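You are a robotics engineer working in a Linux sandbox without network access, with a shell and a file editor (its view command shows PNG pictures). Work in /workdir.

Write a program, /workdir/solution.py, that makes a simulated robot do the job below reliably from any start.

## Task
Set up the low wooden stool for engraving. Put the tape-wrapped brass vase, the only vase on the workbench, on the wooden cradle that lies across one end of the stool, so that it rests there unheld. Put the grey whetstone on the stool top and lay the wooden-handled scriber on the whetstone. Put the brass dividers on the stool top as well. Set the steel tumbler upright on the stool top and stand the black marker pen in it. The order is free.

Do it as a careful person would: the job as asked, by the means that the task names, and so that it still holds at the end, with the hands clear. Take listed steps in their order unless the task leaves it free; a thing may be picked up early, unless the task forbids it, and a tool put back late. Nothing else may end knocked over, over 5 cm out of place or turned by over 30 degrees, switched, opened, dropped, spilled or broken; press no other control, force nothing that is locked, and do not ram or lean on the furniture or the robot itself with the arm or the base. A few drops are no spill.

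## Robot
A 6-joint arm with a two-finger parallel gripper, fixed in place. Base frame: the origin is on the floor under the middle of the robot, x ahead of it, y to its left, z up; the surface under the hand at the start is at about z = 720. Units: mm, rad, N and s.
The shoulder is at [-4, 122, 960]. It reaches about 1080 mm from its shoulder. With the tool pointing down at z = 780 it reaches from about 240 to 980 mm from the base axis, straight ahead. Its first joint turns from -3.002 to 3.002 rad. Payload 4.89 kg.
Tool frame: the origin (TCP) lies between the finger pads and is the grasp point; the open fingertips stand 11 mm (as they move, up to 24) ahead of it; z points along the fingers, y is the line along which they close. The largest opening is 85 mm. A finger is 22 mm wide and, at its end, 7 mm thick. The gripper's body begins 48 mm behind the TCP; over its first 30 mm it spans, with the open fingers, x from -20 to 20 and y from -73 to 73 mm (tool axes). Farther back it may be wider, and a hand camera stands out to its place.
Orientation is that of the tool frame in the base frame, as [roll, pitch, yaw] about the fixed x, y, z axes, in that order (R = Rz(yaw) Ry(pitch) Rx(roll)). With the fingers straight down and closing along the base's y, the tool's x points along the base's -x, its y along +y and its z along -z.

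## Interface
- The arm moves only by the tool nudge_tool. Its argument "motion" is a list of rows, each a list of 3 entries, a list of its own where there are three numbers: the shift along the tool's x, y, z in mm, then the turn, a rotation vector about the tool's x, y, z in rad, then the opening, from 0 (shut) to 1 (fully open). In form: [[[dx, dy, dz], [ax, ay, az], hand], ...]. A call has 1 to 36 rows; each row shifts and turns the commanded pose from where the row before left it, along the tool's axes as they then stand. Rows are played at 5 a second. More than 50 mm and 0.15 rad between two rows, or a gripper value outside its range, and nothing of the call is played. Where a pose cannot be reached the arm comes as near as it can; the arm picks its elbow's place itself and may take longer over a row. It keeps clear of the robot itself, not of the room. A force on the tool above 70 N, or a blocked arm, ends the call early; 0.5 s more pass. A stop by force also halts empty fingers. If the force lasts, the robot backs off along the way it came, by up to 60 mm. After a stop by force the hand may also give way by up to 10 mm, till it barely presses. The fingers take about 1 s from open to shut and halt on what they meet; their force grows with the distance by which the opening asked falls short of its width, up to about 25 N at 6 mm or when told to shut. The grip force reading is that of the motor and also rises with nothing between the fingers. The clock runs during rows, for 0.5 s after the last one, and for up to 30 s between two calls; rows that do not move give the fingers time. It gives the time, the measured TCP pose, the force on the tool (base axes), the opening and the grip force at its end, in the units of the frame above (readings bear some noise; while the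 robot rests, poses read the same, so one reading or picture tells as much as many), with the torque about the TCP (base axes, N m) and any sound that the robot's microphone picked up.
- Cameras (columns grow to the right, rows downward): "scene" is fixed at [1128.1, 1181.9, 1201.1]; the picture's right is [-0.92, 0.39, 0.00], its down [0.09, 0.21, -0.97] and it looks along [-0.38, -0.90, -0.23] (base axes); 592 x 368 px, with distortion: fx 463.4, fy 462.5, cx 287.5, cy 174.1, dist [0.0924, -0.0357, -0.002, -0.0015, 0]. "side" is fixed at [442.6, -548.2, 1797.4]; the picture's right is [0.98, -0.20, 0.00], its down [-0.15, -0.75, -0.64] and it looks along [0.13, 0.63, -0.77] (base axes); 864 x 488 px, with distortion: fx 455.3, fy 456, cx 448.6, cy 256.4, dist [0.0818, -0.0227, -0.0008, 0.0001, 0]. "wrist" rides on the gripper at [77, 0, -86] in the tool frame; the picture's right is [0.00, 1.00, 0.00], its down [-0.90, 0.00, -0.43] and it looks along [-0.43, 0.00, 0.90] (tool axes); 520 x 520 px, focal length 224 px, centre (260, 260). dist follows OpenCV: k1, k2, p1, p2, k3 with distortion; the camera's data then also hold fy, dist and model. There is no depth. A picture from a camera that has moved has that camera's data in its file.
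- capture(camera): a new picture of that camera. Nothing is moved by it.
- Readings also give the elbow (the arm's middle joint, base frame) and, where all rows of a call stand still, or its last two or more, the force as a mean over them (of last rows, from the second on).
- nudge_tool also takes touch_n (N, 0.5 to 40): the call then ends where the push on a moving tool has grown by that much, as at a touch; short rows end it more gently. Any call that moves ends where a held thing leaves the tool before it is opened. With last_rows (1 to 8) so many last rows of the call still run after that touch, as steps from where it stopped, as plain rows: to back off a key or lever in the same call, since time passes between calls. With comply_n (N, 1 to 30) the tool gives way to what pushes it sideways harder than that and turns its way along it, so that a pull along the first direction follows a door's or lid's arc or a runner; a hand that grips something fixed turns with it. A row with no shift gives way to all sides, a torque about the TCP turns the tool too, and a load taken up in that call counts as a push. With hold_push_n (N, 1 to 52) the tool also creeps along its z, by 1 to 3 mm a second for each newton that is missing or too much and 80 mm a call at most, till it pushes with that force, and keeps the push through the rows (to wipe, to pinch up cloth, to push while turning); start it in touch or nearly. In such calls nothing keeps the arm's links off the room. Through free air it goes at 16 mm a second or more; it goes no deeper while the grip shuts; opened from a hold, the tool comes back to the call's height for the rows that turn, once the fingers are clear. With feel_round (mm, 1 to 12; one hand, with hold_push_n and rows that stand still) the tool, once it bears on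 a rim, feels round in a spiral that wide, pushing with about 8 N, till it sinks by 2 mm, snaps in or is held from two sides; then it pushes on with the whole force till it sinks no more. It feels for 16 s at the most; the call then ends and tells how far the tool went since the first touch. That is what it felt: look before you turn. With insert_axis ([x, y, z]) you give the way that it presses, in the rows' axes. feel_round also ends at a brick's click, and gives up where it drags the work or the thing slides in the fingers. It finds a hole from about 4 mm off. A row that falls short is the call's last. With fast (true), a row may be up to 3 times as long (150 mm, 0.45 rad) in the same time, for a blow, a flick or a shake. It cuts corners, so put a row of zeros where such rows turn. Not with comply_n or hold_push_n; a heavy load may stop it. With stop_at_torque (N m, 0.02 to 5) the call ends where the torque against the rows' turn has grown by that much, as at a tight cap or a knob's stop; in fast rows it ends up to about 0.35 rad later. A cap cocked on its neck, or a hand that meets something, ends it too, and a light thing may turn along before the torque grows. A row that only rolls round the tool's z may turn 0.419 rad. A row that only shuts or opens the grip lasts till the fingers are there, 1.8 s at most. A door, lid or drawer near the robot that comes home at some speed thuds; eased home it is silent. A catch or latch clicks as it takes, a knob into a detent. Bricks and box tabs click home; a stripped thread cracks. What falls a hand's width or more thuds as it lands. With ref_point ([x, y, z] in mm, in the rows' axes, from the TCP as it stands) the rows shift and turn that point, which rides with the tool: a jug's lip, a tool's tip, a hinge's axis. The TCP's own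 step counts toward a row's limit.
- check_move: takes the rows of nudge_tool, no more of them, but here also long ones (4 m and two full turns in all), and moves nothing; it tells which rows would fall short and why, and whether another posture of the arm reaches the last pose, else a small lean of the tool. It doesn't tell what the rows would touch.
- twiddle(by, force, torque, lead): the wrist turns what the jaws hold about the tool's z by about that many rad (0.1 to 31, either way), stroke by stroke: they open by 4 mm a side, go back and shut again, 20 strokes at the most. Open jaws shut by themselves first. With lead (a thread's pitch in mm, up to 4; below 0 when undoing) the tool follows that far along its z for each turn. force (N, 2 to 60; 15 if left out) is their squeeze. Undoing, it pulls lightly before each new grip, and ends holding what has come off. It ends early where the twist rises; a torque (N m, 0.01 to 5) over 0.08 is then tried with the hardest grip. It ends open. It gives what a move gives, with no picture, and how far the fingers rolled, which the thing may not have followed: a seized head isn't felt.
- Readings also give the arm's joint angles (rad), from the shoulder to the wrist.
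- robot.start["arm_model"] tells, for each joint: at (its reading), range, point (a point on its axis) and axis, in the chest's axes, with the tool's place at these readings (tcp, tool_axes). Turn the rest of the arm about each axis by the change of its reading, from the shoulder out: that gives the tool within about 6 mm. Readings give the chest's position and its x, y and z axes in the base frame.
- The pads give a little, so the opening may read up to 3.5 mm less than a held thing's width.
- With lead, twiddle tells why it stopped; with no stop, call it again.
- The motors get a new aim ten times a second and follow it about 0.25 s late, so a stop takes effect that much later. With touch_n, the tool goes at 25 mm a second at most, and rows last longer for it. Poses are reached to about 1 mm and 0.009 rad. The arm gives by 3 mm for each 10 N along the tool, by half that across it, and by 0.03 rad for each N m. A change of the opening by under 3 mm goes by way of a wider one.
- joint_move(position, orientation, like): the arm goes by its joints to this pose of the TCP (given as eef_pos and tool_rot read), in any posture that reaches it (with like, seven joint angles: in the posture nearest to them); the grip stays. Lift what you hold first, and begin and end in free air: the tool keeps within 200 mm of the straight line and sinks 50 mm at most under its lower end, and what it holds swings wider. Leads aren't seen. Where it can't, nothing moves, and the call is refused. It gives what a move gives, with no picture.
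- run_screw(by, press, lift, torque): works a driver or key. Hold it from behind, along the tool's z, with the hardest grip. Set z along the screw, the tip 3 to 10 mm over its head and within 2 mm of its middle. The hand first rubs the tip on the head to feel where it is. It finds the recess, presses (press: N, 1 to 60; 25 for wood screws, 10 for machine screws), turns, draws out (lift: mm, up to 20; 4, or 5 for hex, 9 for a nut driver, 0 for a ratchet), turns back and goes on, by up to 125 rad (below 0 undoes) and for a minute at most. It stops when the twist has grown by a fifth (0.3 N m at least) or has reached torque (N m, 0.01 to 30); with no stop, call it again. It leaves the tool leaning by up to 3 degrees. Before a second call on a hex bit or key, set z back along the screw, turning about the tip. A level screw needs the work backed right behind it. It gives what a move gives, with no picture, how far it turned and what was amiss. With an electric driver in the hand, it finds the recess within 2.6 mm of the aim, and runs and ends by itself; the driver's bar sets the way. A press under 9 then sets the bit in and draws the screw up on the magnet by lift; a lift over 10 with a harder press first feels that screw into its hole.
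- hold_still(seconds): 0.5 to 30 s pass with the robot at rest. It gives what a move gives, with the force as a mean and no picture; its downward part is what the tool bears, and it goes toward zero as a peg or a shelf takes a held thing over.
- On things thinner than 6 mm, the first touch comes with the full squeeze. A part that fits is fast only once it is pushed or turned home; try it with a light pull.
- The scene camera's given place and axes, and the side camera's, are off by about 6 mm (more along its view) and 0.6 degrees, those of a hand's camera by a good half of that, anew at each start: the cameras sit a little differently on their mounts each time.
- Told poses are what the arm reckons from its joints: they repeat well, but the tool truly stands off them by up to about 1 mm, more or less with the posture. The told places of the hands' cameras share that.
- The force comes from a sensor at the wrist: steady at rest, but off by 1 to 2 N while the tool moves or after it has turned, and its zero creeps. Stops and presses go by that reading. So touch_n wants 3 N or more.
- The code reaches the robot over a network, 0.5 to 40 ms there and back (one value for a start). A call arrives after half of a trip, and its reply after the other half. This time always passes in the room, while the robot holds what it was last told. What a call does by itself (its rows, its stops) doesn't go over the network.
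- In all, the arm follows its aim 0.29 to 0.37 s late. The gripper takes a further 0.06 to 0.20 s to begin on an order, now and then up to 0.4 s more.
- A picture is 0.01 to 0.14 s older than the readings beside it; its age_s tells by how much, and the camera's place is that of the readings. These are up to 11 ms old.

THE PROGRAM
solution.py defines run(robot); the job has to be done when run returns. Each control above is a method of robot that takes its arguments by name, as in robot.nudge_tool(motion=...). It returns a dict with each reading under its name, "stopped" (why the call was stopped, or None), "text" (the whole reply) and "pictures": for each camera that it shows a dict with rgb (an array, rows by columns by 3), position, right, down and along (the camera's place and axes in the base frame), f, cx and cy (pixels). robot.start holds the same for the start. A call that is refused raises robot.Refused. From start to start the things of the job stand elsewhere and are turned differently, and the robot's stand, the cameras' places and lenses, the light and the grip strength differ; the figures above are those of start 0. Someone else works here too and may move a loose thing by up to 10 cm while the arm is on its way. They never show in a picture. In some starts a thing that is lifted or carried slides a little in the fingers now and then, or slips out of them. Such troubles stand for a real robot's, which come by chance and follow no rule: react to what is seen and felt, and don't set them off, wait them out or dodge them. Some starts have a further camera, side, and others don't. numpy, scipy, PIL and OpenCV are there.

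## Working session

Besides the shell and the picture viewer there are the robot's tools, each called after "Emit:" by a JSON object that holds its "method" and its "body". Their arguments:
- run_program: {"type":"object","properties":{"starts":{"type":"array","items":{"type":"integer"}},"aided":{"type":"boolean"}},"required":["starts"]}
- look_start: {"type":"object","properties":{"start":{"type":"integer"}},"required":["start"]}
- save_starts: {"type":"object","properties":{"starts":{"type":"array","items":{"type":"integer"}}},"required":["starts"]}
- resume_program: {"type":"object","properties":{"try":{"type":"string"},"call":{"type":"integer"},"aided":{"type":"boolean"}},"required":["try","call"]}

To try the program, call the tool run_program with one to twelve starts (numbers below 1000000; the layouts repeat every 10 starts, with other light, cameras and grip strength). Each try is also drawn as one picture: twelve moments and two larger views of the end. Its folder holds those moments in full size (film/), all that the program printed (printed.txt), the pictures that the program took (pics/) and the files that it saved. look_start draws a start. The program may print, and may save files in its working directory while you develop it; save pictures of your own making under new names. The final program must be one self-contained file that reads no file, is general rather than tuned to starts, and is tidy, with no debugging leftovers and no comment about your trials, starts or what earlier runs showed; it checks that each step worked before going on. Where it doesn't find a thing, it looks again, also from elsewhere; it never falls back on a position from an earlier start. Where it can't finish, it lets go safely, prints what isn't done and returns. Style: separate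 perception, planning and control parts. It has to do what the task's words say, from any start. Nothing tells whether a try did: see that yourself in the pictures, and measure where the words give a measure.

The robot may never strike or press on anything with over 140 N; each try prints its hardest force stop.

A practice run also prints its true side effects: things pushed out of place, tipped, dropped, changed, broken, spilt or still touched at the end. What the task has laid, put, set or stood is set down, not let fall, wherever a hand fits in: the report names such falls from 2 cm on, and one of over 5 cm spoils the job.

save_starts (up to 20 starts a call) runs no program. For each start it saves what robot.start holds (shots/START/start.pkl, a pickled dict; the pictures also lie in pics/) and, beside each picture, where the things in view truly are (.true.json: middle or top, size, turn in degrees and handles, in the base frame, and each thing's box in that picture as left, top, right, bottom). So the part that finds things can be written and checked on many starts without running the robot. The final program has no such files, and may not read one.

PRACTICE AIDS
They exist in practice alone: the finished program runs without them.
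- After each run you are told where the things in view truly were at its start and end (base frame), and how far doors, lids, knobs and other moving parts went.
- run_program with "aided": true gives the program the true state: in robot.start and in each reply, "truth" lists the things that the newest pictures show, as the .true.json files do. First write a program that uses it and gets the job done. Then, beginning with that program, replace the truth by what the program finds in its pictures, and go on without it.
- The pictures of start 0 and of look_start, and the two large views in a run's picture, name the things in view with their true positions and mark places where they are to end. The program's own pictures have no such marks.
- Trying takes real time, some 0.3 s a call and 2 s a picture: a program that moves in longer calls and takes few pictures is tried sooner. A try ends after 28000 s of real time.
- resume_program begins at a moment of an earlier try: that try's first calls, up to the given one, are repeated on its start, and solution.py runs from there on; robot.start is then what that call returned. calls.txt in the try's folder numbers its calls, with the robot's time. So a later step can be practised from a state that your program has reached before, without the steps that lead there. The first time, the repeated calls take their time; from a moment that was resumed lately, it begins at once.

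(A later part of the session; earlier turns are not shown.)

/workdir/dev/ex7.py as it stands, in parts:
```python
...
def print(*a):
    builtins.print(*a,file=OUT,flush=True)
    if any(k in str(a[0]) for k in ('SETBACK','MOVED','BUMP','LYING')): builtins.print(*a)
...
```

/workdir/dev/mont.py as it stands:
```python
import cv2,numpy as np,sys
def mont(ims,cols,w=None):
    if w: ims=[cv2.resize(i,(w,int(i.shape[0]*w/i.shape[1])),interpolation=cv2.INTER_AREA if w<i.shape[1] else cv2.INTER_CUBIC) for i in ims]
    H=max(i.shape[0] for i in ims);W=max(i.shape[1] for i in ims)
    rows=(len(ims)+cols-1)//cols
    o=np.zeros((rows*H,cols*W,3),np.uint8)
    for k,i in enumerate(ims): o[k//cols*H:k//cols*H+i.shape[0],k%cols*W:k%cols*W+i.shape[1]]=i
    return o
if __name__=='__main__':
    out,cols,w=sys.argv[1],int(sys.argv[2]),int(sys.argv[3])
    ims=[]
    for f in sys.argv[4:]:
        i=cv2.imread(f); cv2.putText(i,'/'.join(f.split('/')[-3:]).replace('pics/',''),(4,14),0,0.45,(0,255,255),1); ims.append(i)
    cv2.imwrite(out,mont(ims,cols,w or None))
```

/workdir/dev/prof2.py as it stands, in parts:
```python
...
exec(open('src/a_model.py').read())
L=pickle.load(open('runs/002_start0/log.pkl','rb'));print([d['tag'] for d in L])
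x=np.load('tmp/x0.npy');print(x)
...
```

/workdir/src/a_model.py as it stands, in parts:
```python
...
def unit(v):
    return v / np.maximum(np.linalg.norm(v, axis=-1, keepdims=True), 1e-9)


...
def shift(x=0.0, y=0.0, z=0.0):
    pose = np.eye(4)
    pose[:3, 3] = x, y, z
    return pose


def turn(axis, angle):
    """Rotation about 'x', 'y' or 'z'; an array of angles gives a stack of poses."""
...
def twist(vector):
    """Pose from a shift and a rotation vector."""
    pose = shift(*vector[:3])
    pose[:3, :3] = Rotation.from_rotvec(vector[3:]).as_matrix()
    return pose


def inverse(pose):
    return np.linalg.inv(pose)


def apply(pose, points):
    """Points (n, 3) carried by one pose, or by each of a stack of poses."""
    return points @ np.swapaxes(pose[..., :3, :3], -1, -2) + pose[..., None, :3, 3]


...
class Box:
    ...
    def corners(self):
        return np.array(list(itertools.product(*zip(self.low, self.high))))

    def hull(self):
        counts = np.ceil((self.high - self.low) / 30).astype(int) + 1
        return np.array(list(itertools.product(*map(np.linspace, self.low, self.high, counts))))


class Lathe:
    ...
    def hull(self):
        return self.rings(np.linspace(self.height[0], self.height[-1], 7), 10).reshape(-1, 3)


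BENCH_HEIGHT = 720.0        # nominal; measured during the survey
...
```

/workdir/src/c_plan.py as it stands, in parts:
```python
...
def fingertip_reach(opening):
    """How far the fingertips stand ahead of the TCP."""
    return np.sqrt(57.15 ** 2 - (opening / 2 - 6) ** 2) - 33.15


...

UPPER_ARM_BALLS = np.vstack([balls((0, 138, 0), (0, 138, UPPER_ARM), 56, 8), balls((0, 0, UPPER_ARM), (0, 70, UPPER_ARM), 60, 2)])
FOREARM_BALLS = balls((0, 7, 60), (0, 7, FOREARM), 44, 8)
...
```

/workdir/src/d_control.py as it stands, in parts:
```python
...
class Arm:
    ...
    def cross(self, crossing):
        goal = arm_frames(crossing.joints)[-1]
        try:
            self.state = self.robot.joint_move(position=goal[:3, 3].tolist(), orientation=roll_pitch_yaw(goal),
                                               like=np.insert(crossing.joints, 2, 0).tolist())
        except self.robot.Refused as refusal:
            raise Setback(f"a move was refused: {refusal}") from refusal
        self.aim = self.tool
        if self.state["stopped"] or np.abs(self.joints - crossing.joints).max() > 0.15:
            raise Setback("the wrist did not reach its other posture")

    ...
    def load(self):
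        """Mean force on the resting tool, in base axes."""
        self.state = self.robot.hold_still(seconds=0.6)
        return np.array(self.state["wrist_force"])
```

View /workdir/tmp/a.png

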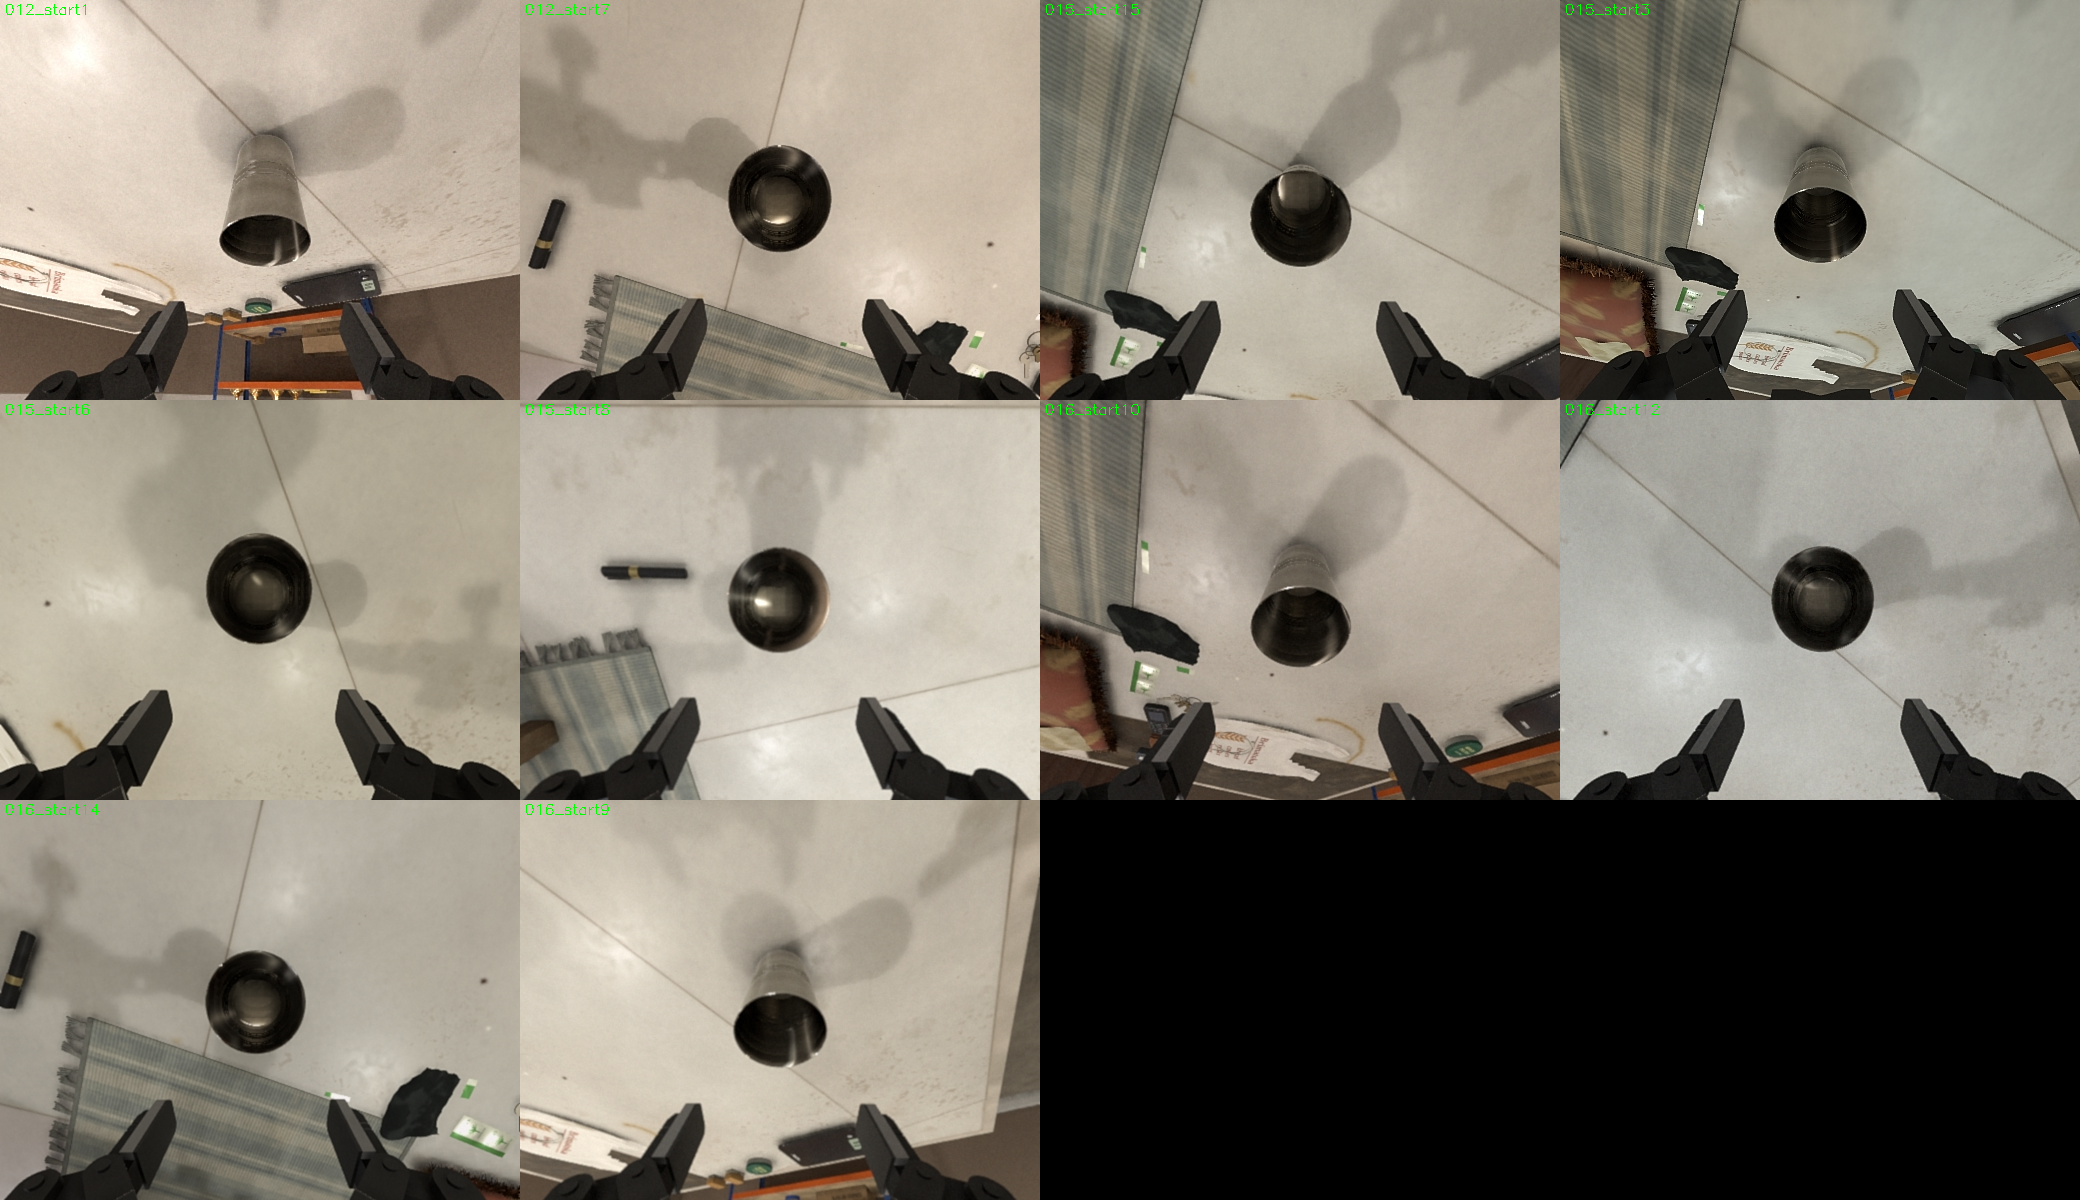

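View /workdir/tmp/b.png

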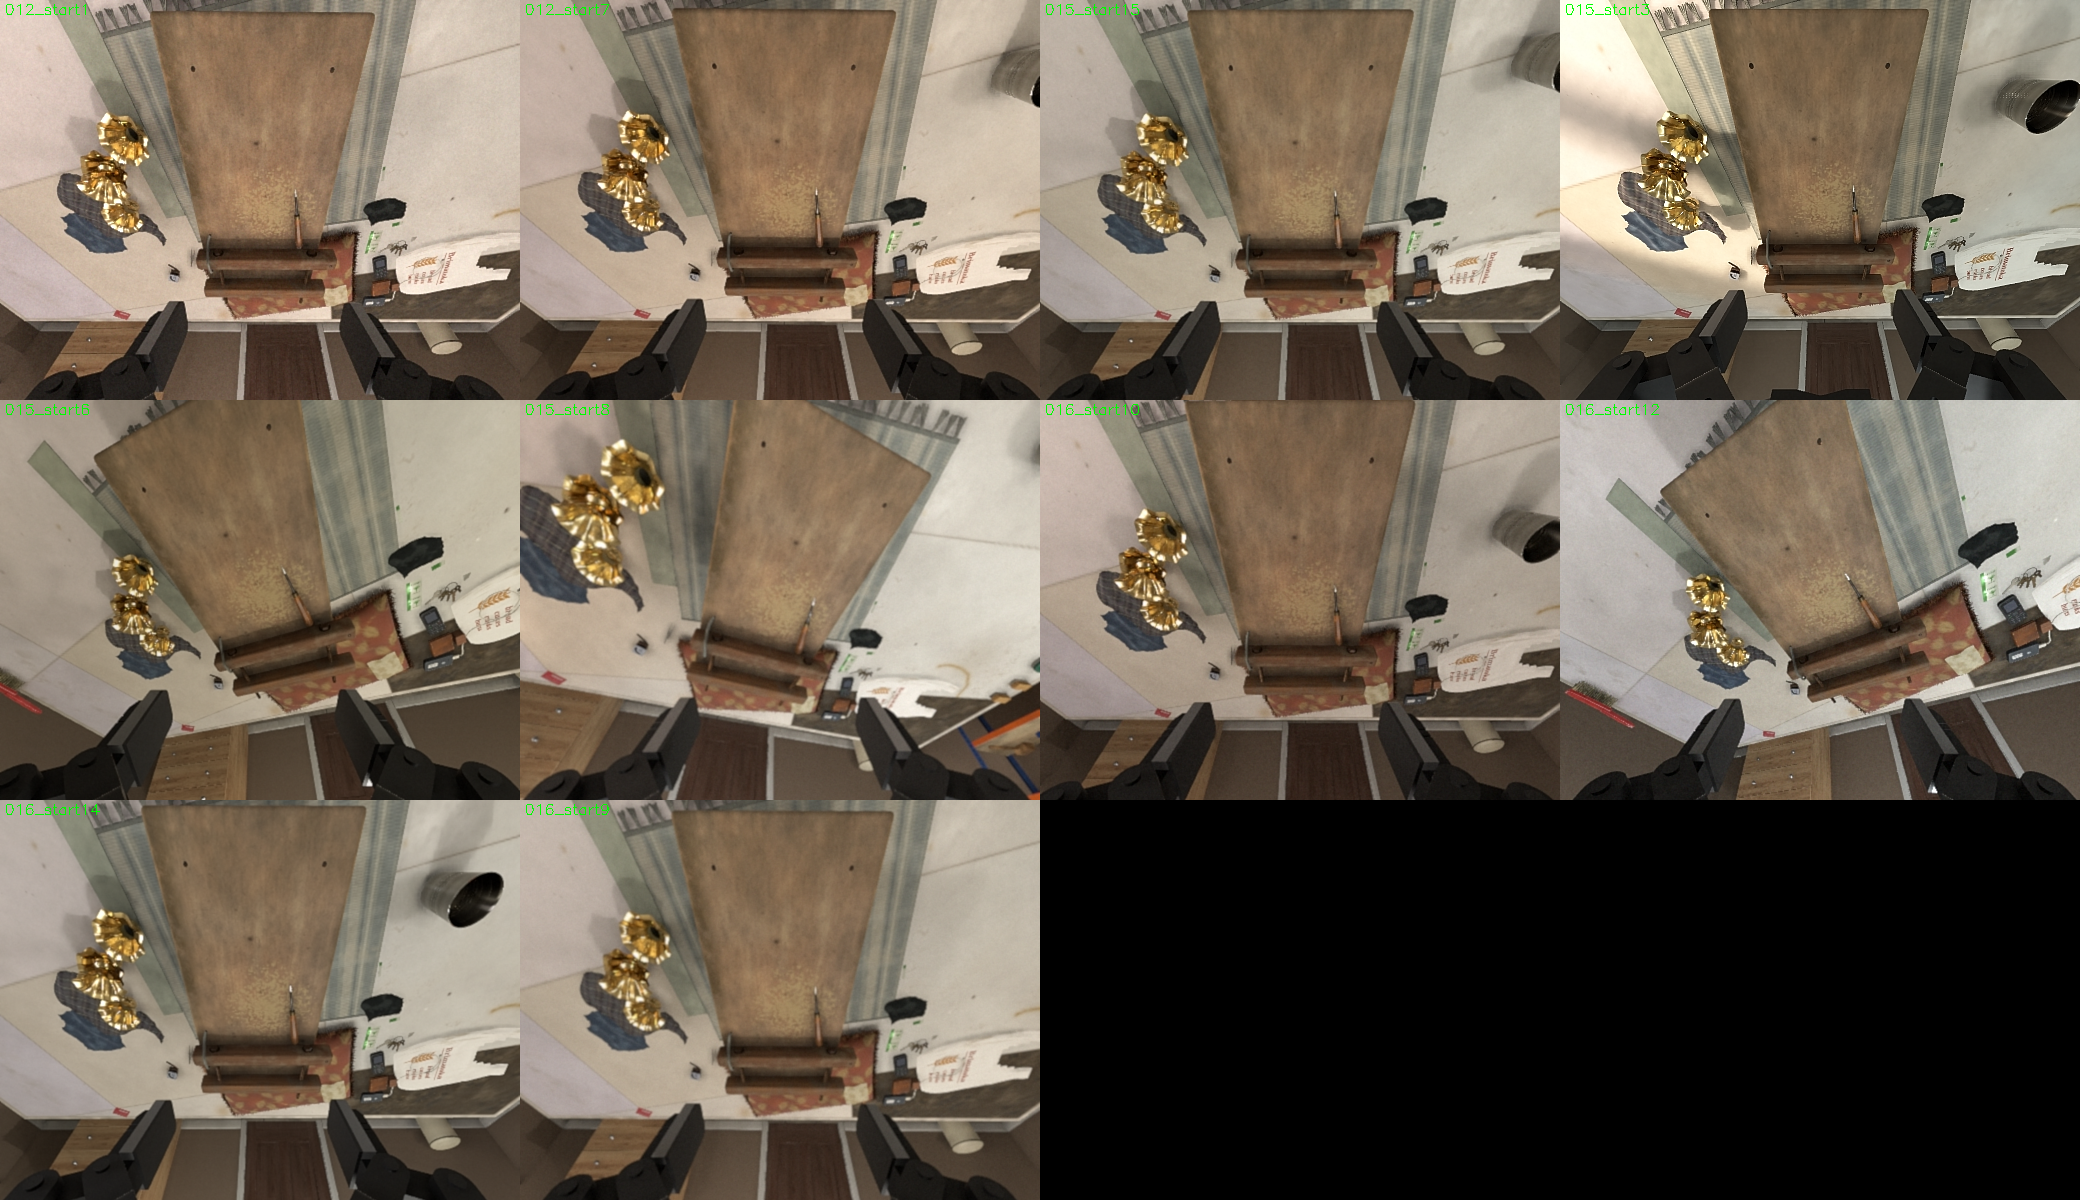

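```bash
cd /workdir; python3 - <<'E'
import pickle,sys,glob
sys.path.insert(0,'dev')
import cv2,numpy as np
from mont import mont
R=sorted(glob.glob('runs/012*')+glob.glob('runs/015*')+glob.glob('runs/016*'))
for r in R:
    L=pickle.load(open(r+'/log.pkl','rb'));d=L[5]
    print(r,len(L),{k:d[k] for k in d if k in('f','fy','cx','cy','dist','model')},d['rgb'].shape, np.round((np.linalg.inv(d['tool'])@np.r_[d['position'],1])[:3],1),np.round(d['tool'][:3,:3].T@d['along'],3))
L=pickle.load(open('runs/016_start12/log.pkl','rb'))
ims=[]
for d in L:
    t=d['tag'].split()
    if len(t)>1 and t[0]!='survey' and t[1] in('view','ready','over','after','final') and t[0] not in('stool',) :
        im=d['rgb'][:400,:,::-1].copy();cv2.putText(im,d['tag'],(4,18),0,.7,(0,255,0),2);ims.append(im)
cv2.imwrite('tmp/a.png',mont(ims[1:31],5,400))
E
```

```text
runs/012_start1 71 {'f': 224.3, 'cx': 260.0, 'cy': 260.0} (520, 520, 3) [ 75.9   0.6 -86.7] [-0.43  -0.002  0.903]
runs/012_start7 128 {'f': 224.3, 'cx': 260.0, 'cy': 260.0} (520, 520, 3) [ 77.3   0.2 -86.5] [-0.428  0.001  0.904]
runs/015_start15 67 {'f': 224.3, 'cx': 260.0, 'cy': 260.0} (520, 520, 3) [ 75.9  -0.7 -86.5] [-0.431  0.001  0.902]
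runs/015_start3 66 {'f': 224.3, 'cx': 260.0, 'cy': 260.0} (520, 520, 3) [ 75.3   0.5 -84.6] [-0.431 -0.001  0.902]
runs/015_start6 66 {'f': 224.3, 'cx': 260.0, 'cy': 260.0} (520, 520, 3) [ 77.6  -1.1 -86.3] [-0.432 -0.002  0.902]
runs/015_start8 105 {'f': 224.3, 'cx': 260.0, 'cy': 260.0} (520, 520, 3) [ 77.   -0.7 -86.5] [-0.432 -0.002  0.902]
runs/016_start10 79 {'f': 224.3, 'cx': 260.0, 'cy': 260.0} (520, 520, 3) [ 77.9   0.1 -86.5] [-0.431 -0.001  0.902]
runs/016_start12 66 {'f': 224.3, 'cx': 260.0, 'cy': 260.0} (520, 520, 3) [ 75.8   0.3 -86.6] [-0.429 -0.001  0.903]
runs/016_start14 66 {'f': 224.3, 'cx': 260.0, 'cy': 260.0} (520, 520, 3) [ 77.3  -0.6 -86.3] [-0.43   0.002  0.903]
runs/016_start9 66 {'f': 224.3, 'cx': 260.0, 'cy': 260.0} (520, 520, 3) [ 75.8   0.6 -86.8] [-0.428 -0.002  0.904]
```

View /workdir/tmp/a.png

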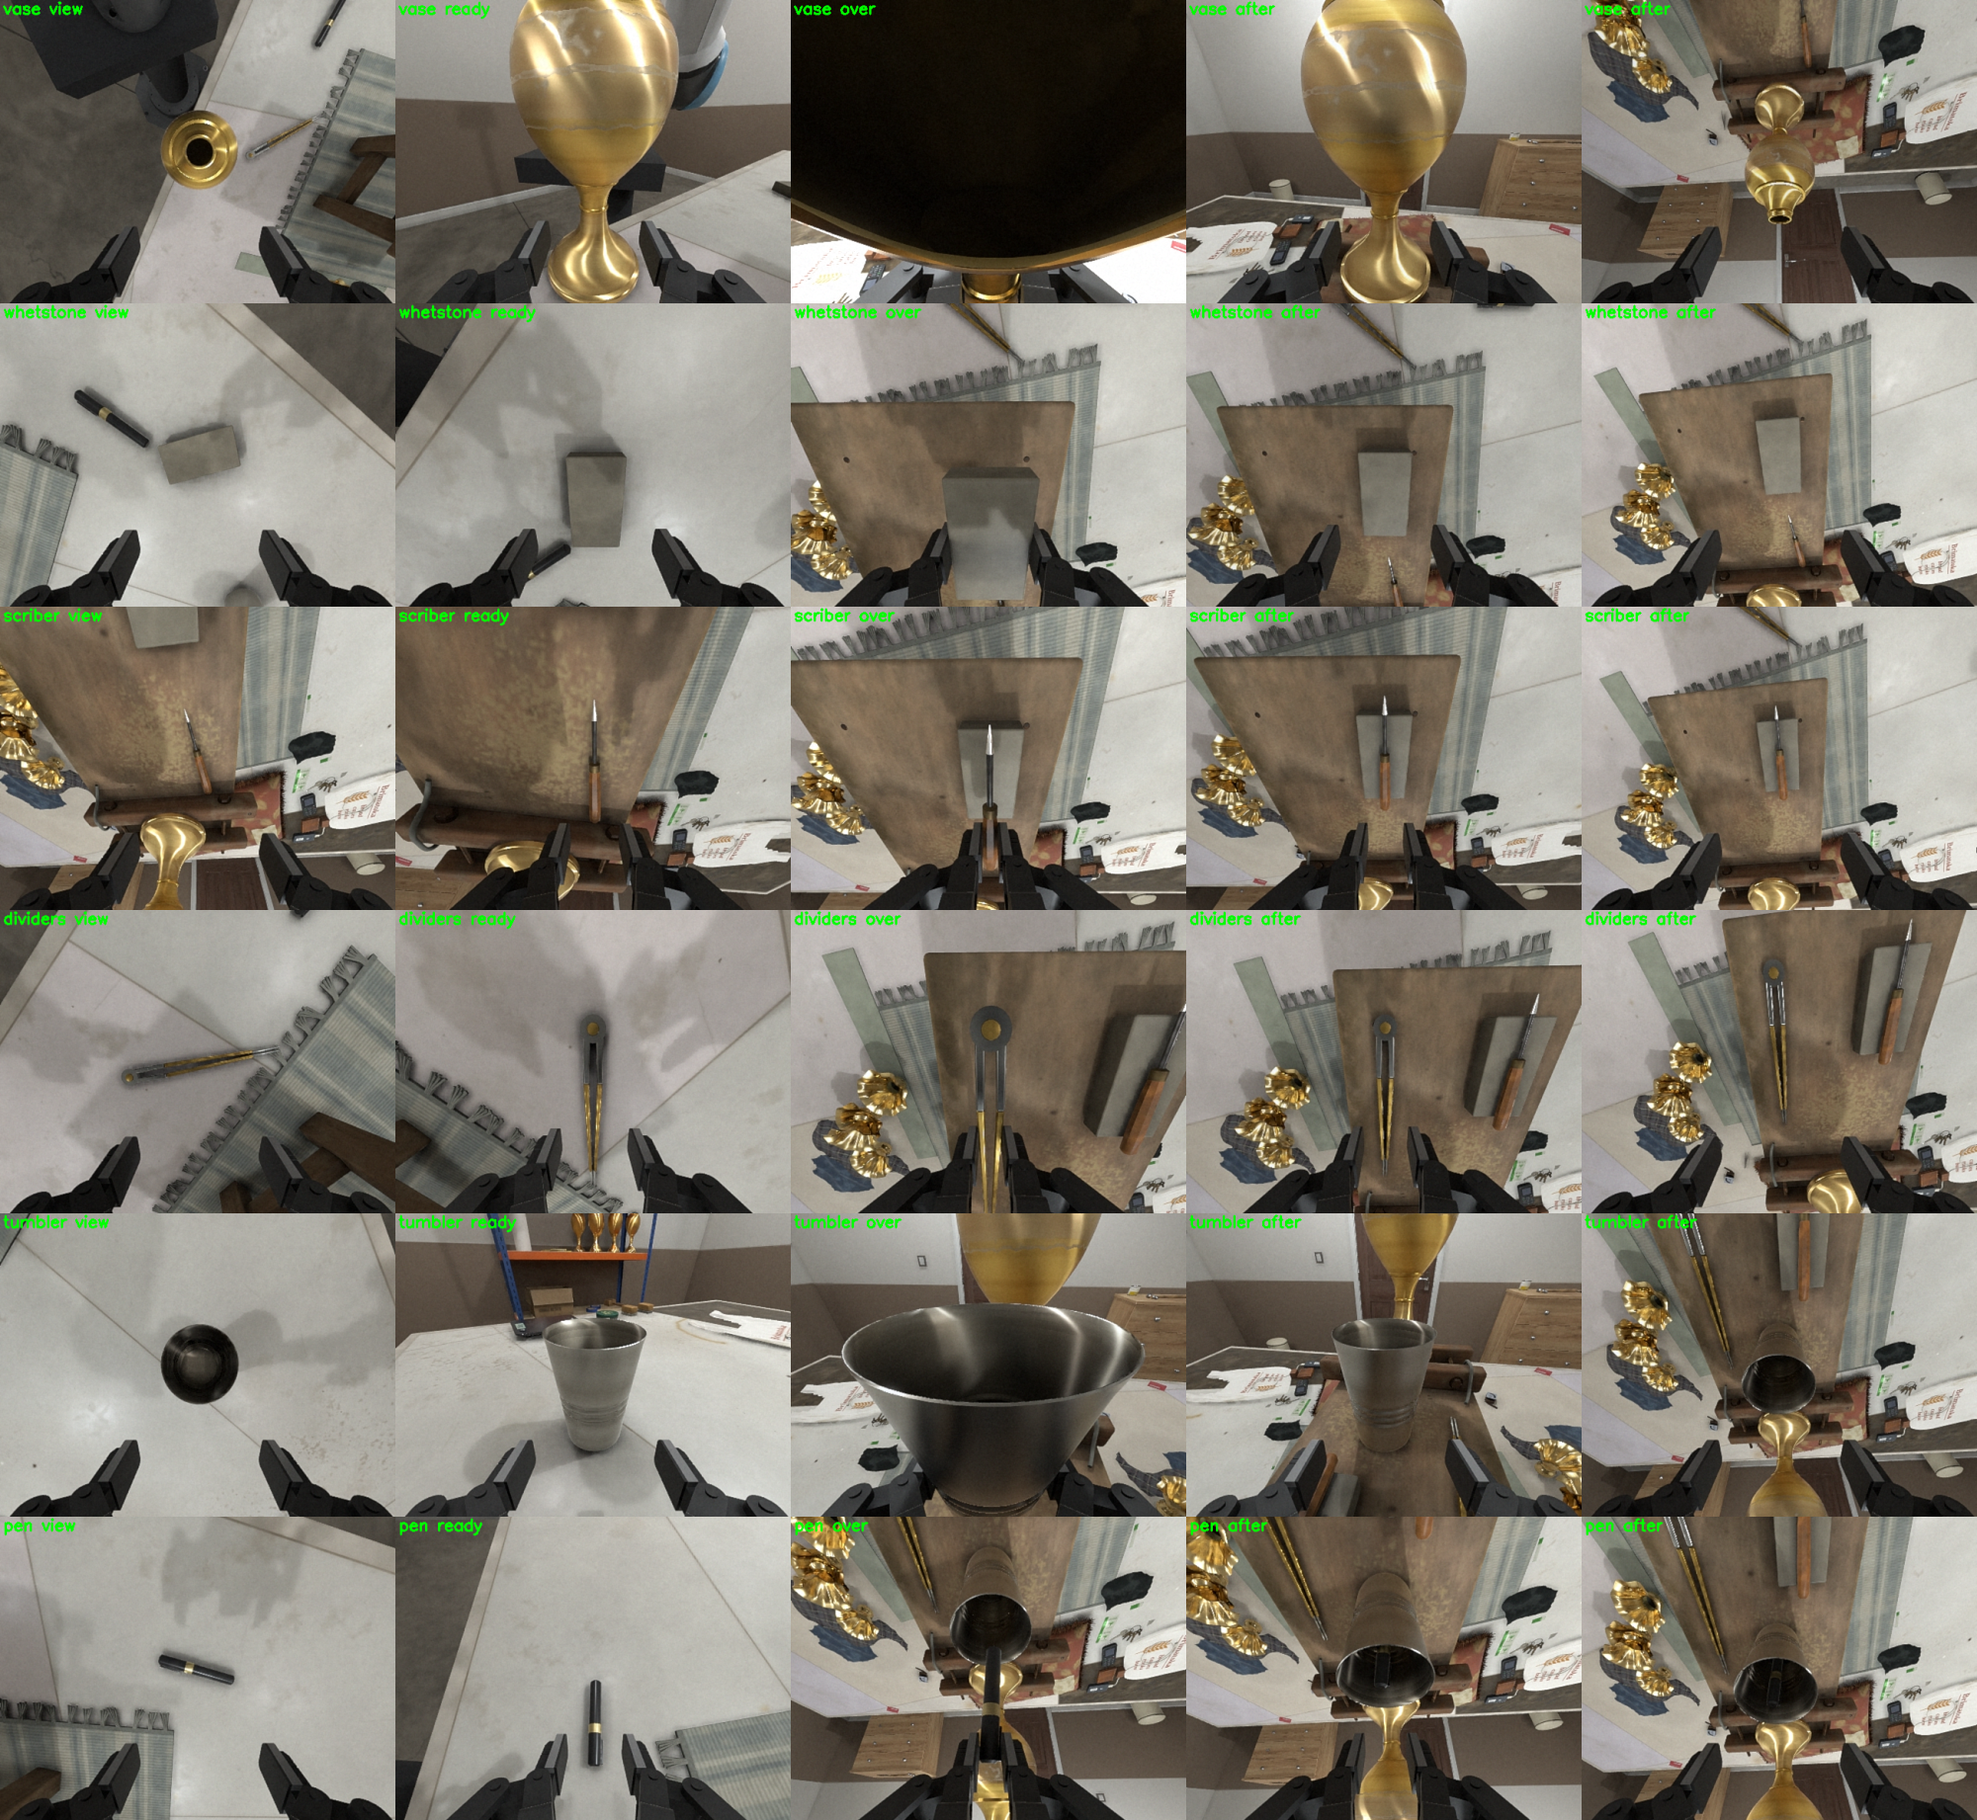

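```bash
cd /workdir; python3 - <<'E'
import pickle,sys,glob
sys.path.insert(0,'dev')
import cv2,numpy as np
from mont import mont
ims=[]
for r in ('runs/012_start1','runs/012_start7','runs/015_start15','runs/015_start8','runs/011_start1'):
  L=pickle.load(open(r+'/log.pkl','rb'));n=0
  for d in L:
    if d['cam']!='wrist':continue
    for t in d['truth']:
      if ('tumbler' in t['name'] or 'brass vase' in t['name']) and t.get('tilt',0)>30 and t['centre'][2]>700:
        c=(np.array(t['centre'])-d['position'])@np.array([d['right'],d['down'],d['along']]).T;u=c[:2]/c[2]*224+260
        if 40<u[0]<480 and 30<u[1]<290 and n<6:
          im=cv2.getRectSubPix(d['rgb'][...,::-1].copy(),(200,160),tuple(u));im=cv2.resize(im,None,fx=1.6,fy=1.6);cv2.putText(im,r[5:]+d['tag'][-9:]+f" {t['yaw']}",(4,18),0,.5,(0,255,0),1);ims.append(im);n+=1
cv2.imwrite('tmp/a.png',mont(ims,6))
E
```

```text
(no output)
```

View /workdir/tmp/a.png

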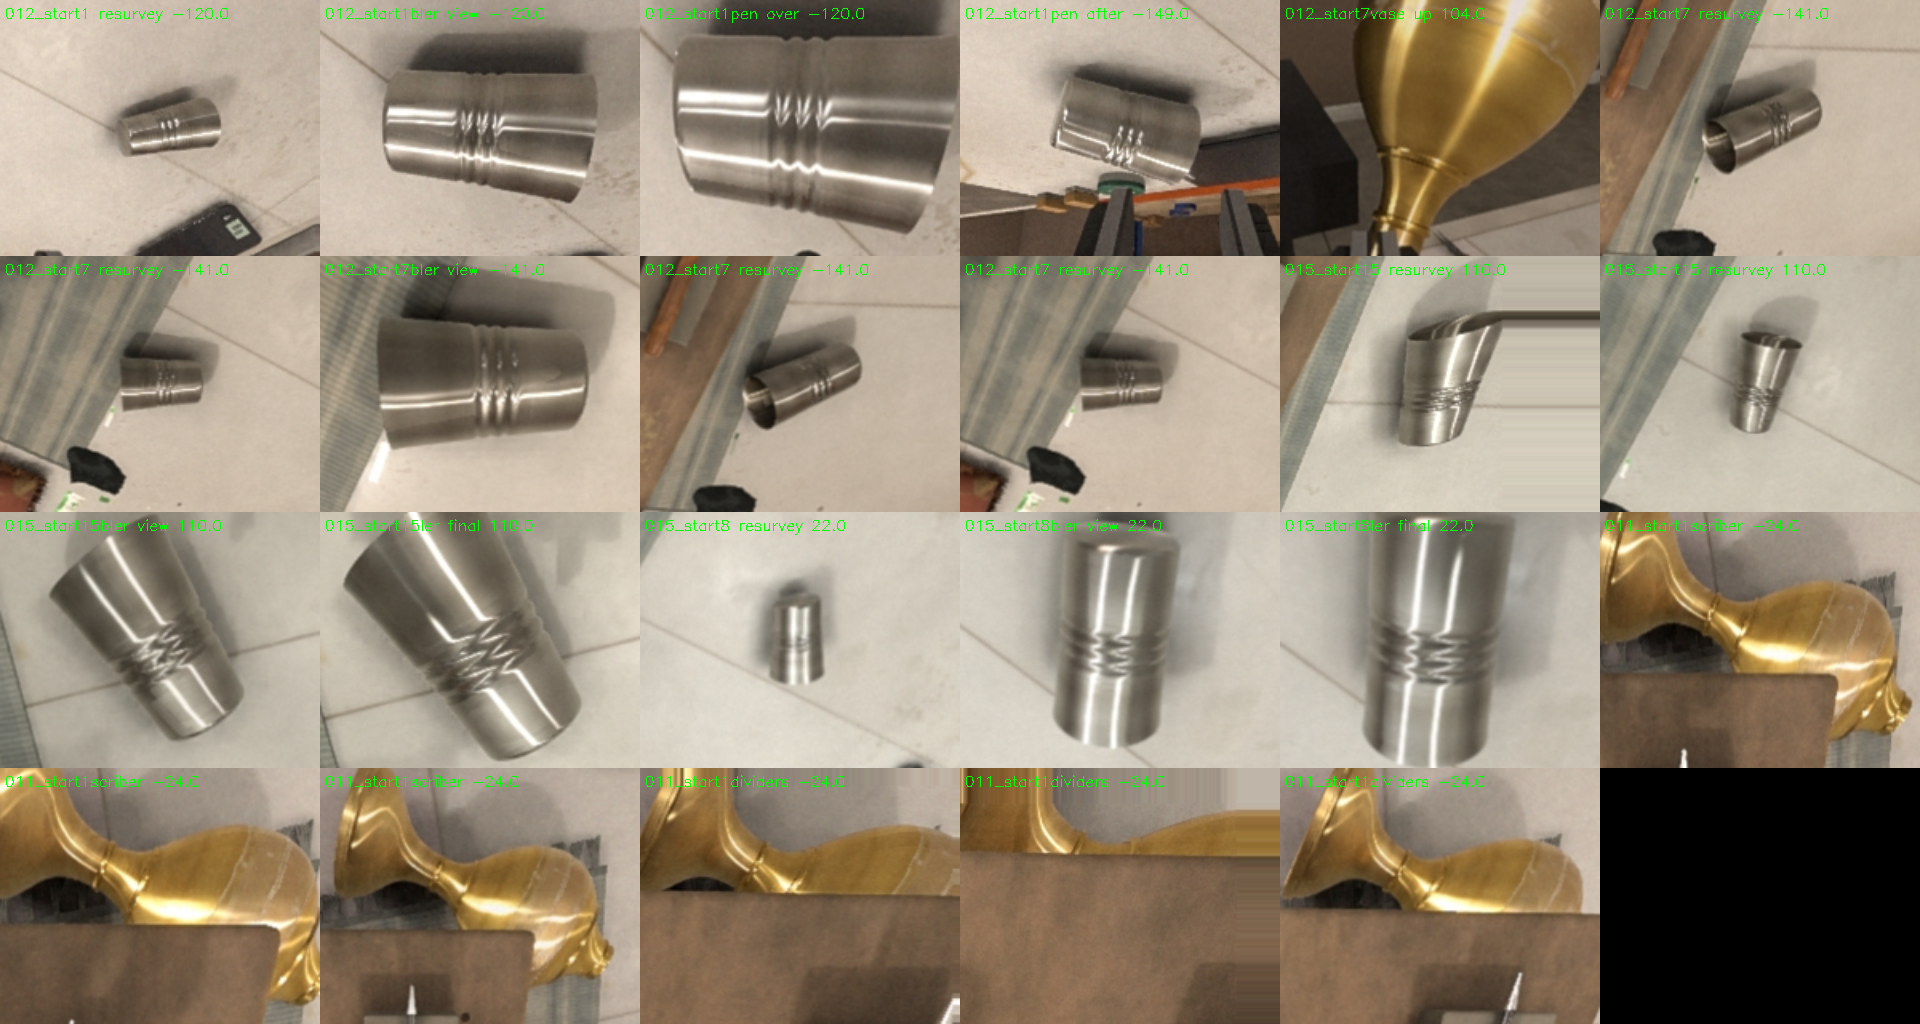

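```bash
cd /workdir; cat > src/b_view.py <<'E'
# ======================================================================================
# Perception
# ======================================================================================

def camera_pose(picture):
    """The camera's pose as told: x to the right, y down, z along its view."""
    left, _, right = np.linalg.svd(np.transpose([picture[axis] for axis in ("right", "down", "along")]))
    pose = shift(*picture["position"])
    pose[:3, :3] = left @ right
    return pose


def colour_tones(rgb):
    """Lightness, warmth (red over blue) and greenness, all as logarithms."""
    red, green, blue = np.moveaxis(np.log(rgb.astype(np.float32) + 10), -1, 0)
    return np.stack([(red + green + blue) / 3, red - blue, green - (red + blue) / 2], -1)


@dataclass
class Calibration:
    """How the hand camera truly sits on its mount, and the tones in which it shows white."""
    mount: np.ndarray
    white: np.ndarray


def matched_rays(pictures):
    """Picture numbers (2, n) and camera-frame rays (2, n, 3) of features that two of the pictures share."""
    sift, features = cv2.SIFT_create(1200, contrastThreshold=0.02), []
    for picture in pictures:
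        grey = cv2.cvtColor(picture["rgb"], cv2.COLOR_RGB2GRAY)
        spots, codes = sift.detectAndCompute(grey[:int(0.55 * len(grey))], None)
        pixels = np.reshape([spot.pt for spot in spots], (-1, 2)) + 0.25 - (picture["cx"], picture["cy"])
        features.append((np.c_[pixels / picture["f"], np.ones(len(pixels))], codes))
    numbers, rays = [], []
    for i, j in itertools.combinations([k for k, (spots, _) in enumerate(features) if len(spots) > 1], 2):
        for best, second in cv2.BFMatcher().knnMatch(features[i][1], features[j][1], k=2):
            if best.distance < 0.7 * second.distance:
                numbers.append((i, j))
                rays.append((features[i][0][best.queryIdx], features[j][0][best.trainIdx]))
    return np.reshape(numbers, (-1, 2)).T.astype(int), np.reshape(rays, (-1, 2, 3)).swapaxes(0, 1)


def calibrate(pictures):
    """The calibration under which the rays to shared features meet, and the height of the bench where they do."""
    told = np.array([camera_pose(picture) for picture in pictures])
    numbers, rays = matched_rays(pictures)

    def meet(error):
        cameras = (told @ twist(error))[numbers]
        first, second = unit(np.einsum("knij,knj->kni", cameras[..., :3, :3], rays))
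        base, across = cameras[1, :, :3, 3] - cameras[0, :, :3, 3], np.cross(first, second)
        lever = np.hypot(*np.linalg.norm(np.cross(base, [first, second]), axis=-1))
        reach = (np.cross(base, second) * across).sum(-1) / ((across ** 2).sum(-1) + 1e-9)
        return pictures[0]["f"] * (base * across).sum(-1) / lever, cameras[0, :, 2, 3] + reach * first[:, 2]

    spread = np.array([4, 4, 4, 0.007, 0.007, 0.007])
    likely = np.abs(meet(np.zeros(6))[0]) < 8
    error = spread * least_squares(lambda x: np.r_[meet(x * spread)[0][likely], 0.5 * x], np.zeros(6), loss="cauchy", f_scale=0.5).x
    miss, heights = meet(error)
    heights = heights[(np.abs(miss) < 1) & (np.abs(heights - BENCH_HEIGHT) < 25)]
    bench = np.percentile(heights, 30) if len(heights) > 30 else BENCH_HEIGHT
    tones = colour_tones(np.array([picture["rgb"][::4, ::4] for picture in pictures])).reshape(-1, 3)
    low, high = np.percentile(tones[:, 0], (60, 90))
    return Calibration(twist(error), np.median(tones[(tones[:, 0] >= low) & (tones[:, 0] <= high)], 0)), float(bench)


def edge_field(tones):
    """Edges as a vector at twice their normal's angle, of length near 1 on any clear edge."""
    smooth = cv2.GaussianBlur(tones * np.float32((1, 1.2, 2)), (0, 0), 0.8)
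    dx, dy = (cv2.Sobel(smooth, cv2.CV_32F, *order, scale=1 / 8) for order in ((1, 0), (0, 1)))
    doubled = np.stack([(dx * dx - dy * dy).sum(-1), 2 * (dx * dy).sum(-1)], -1)
    strength = np.sqrt(np.linalg.norm(doubled, axis=-1))
    return doubled / ((strength + 1e-6) * (cv2.dilate(strength, np.ones((3, 3))) + 0.03))[..., None]


class View:
    """A picture of the hand camera, made ready for matching. `in_sight` lists point sets that ride with the hand."""

    def __init__(self, picture, calibration, in_sight):
        self.pose = camera_pose(picture) @ calibration.mount
        self.focus, self.centre = picture["f"], np.array([picture["cx"], picture["cy"]]) - 0.5
        self.tones = colour_tones(picture["rgb"])
        self.size = self.tones.shape[:2]
        self.hand = np.zeros(self.size, np.float32)
        for points in in_sight:
            self.paint(self.hand, points, 1)
        self.hand = cv2.dilate(self.hand, np.ones((9, 9)))
        self.tones -= np.float32((np.percentile(self.tones[..., 0][self.hand == 0], 85), *calibration.white[1:]))
        edges = edge_field(self.tones)
        self.edges = {False: edges, True: 1.8 * cv2.GaussianBlur(edges, (0, 0), 1.8)}
        self.likenesses = {}

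    def pixels(self, local):
        """Where points in the camera's frame appear."""
        return (local[..., :2] * (self.focus / np.maximum(local[..., 2:], 1)) + self.centre).astype(np.float32)

    def paint(self, layer, points, value):
        local = apply(inverse(self.pose), points)
        if (local[:, 2] > 15).sum() > 2:
            cv2.fillConvexPoly(layer, cv2.convexHull(self.pixels(local[local[:, 2] > 15]).round().astype(np.int32)), value)

    def horizon(self, solids):
        """For each pixel, how far the camera can see before the hand or one of the solids is in the way."""
        layer = np.full(self.size, 1e4, np.float32)
        hulls = [apply(pose, shape.hull()) for shape, pose in solids]
        for reach, k in sorted(((np.linalg.norm(hull.mean(0) - self.pose[:3, 3]), k) for k, hull in enumerate(hulls)), reverse=True):
            self.paint(layer, hulls[k], reach)
        return layer * (1 - self.hand)

    def likeness(self, material):
        """How well each pixel's colour suits the material, from 0 to 1."""
        if material not in self.likenesses:
            low, high = np.float32(MATERIALS[material]).T
            excess = np.maximum(0, np.maximum(low - self.tones, self.tones - high)) / np.float32(TONE_SLACK)
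            self.likenesses[material] = np.exp(-0.5 * (excess ** 2).sum(-1))
        return self.likenesses[material]


def sample(layer, pixels):
    """The layer's values at pixels (n, m, 2); zero outside the picture."""
    return cv2.remap(layer, pixels, None, cv2.INTER_LINEAR)


E
cat > dev/ds.py <<'E'
import pickle,sys,glob,time,os
sys.path.insert(0,'dev')
from mont import mont
for f in ['a_model']+sorted(x[4:-3] for x in glob.glob('src/b_*.py'))[::-1]+['c_plan','c_task']: exec(compile(open(f'src/{f}.py').read(),f'src/{f}.py','exec'))
np.set_printoptions(precision=2,suppress=True,linewidth=220)
RUNS=sorted(glob.glob('runs/012*')+glob.glob('runs/015*')+glob.glob('runs/016*'))
def truth_poses(things):
    P={}
    for t in things:
        n=t['name'];c=t.get('centre',t.get('top'));y=np.radians(t.get('yaw',0));tl=t.get('tilt',0)
        if 'brass vase' in n: P['vase']=shift(c[0],c[1],c[2]-136.5) if tl<20 else shift(*c)@turn('z',y)@turn('y',np.pi/2)@shift(z=-136.5)
        elif 'tumbler' in n: P['tumbler']=shift(c[0],c[1],c[2]-61) if tl<20 else shift(*c)@turn('z',y)@turn('y',np.pi/2)@shift(z=-61)
        elif 'stool top' in n: P['stool']=shift(*c)@turn('z',y-np.pi/2)@shift(66)
        elif 'vase cradle' in n: P['cradle']=shift(*c)@turn('z',y-np.pi/2)@shift(-21,-2,19)
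        elif 'whetstone' in n: P['whetstone']=shift(*c)@turn('z',y+np.pi/2)
        elif 'scriber' in n: P['scriber']=shift(*c)@turn('z',y)@shift(-2,0,1)
        elif 'brass dividers' in n: P['dividers']=shift(*c)@turn('z',y)
        elif 'marker pen' in n: P['pen']=shift(*c)@turn('z',y+np.pi/2)@shift(5.5)
    return P
def load(r):
    L=[d for d in pickle.load(open(r+'/log.pkl','rb')) if d['cam']=='wrist']
    f=r+'/cal.pkl'
    if not os.path.exists(f):
        c,b=calibrate([d for d in L if d['tag'].startswith('survey')]);pickle.dump((c.mount,c.white,b),open(f,'wb'))
    m,w,b=pickle.load(open(f,'rb'))
    return L,Calibration(m,w),b
def view(d,c):
    v=View(d,c,[apply(d['tool'],p) for p in hand_outline(d['width'])]);v.d=d;return v
E
python3 - <<'E'
s=open('/workdir/src/c_plan.py').read()
s=s.replace('''UPPER_ARM_BALLS = ''','''def hand_outline(opening):
    """Corners, in the tool frame, of the parts of the hand that its camera sees."""
    tip, side = fingertip_reach(opening), opening / 2
    parts = [Box((-22, 22), (-60, 60), (-60, -44)).corners()]
    for mirror in ((1, 1, 1), (1, -1, 1)):
        parts += [mirror * Box((-12, 12), (side - 1, side + 11), (tip - 45, tip + 1)).corners(),
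                  mirror * Box((-19, 19), (side - 3, side + 32), (tip - 66, tip - 36)).corners(),
                  mirror * np.r_[Box((-20, 20), (side - 3, side + 32), (tip - 66, tip - 50)).corners(),
                                 Box((-20, 20), (8, 66), (-62, -55)).corners()]]
    return parts


UPPER_ARM_BALLS = ''',1)
open('/workdir/src/c_plan.py','w').write(s)
E
cat > tmp/t.py <<'E'
exec(open('dev/ds.py').read())
ims=[]
for r in RUNS:
    t=time.time();L,c,b=load(r);print(r,round(time.time()-t,1),c.mount[:3,3],Rotation.from_matrix(c.mount[:3,:3]).as_rotvec()*1e3,c.white,round(b,1))
    for tag in ('survey 3','scriber ready') if r[-1] in '3690' else ():
        v=view([d for d in L if d['tag']==tag][0],c);im=np.clip(v.d['rgb'][...,::-1]*2.,0,255).astype(np.uint8).copy()
        cv2.drawContours(im,cv2.findContours((v.hand>0).astype(np.uint8),cv2.RETR_LIST,cv2.CHAIN_APPROX_NONE)[0],-1,(0,255,0));ims.append(im[220:])
e=v.edges[False];ims.append(cv2.cvtColor(np.dstack([np.arctan2(e[...,1],e[...,0])%(2*np.pi)*90/np.pi,255+0*e[...,0],255*np.linalg.norm(e,axis=-1)]).astype(np.uint8),cv2.COLOR_HSV2BGR)[20:320])
cv2.imwrite('tmp/a.png',mont(ims,3))
E
python3 tmp/t.py
```

```text
runs/012_start1 2.2 [-0.14 -2.35 -4.53] [ -1.27  -5.56 -10.29] [5.25 0.16 0.  ] 723.3
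runs/012_start7 3.5 [-1.71 -3.39 -1.11] [-2.16  3.06 -4.47] [5.11 0.18 0.01] 723.0
runs/015_start15 2.3 [ 1.43 -2.9  -0.77] [ 2.22 -0.75 -4.3 ] [5.19 0.13 0.02] 724.1
runs/015_start3 1.6 [ -1.15   1.96 -10.37] [-2.36  3.61  3.15] [5.14 0.13 0.03] 722.0
runs/015_start6 1.9 [2.5  3.62 5.31] [-8.57  6.01  1.73] [5.17 0.17 0.03] 722.4
runs/015_start8 2.2 [ 0.63 -1.67  0.6 ] [-4.51  4.58  1.39] [5.25 0.13 0.01] 720.9
runs/016_start10 2.3 [ 2.03 -2.71  3.54] [ 1.24 -0.64 -3.79] [5.05 0.15 0.01] 723.9
runs/016_start12 1.7 [ 0.04 -0.32 -0.37] [0.96 0.6  0.03] [5.15 0.06 0.01] 723.0
runs/016_start14 1.9 [ 5.36 -1.76 -3.25] [-3.27  1.66  2.57] [5.05 0.11 0.02] 721.7
runs/016_start9 2.1 [-0.16 -3.48 -2.45] [-0.41 -2.14 -5.08] [5.17 0.14 0.02] 721.3
```

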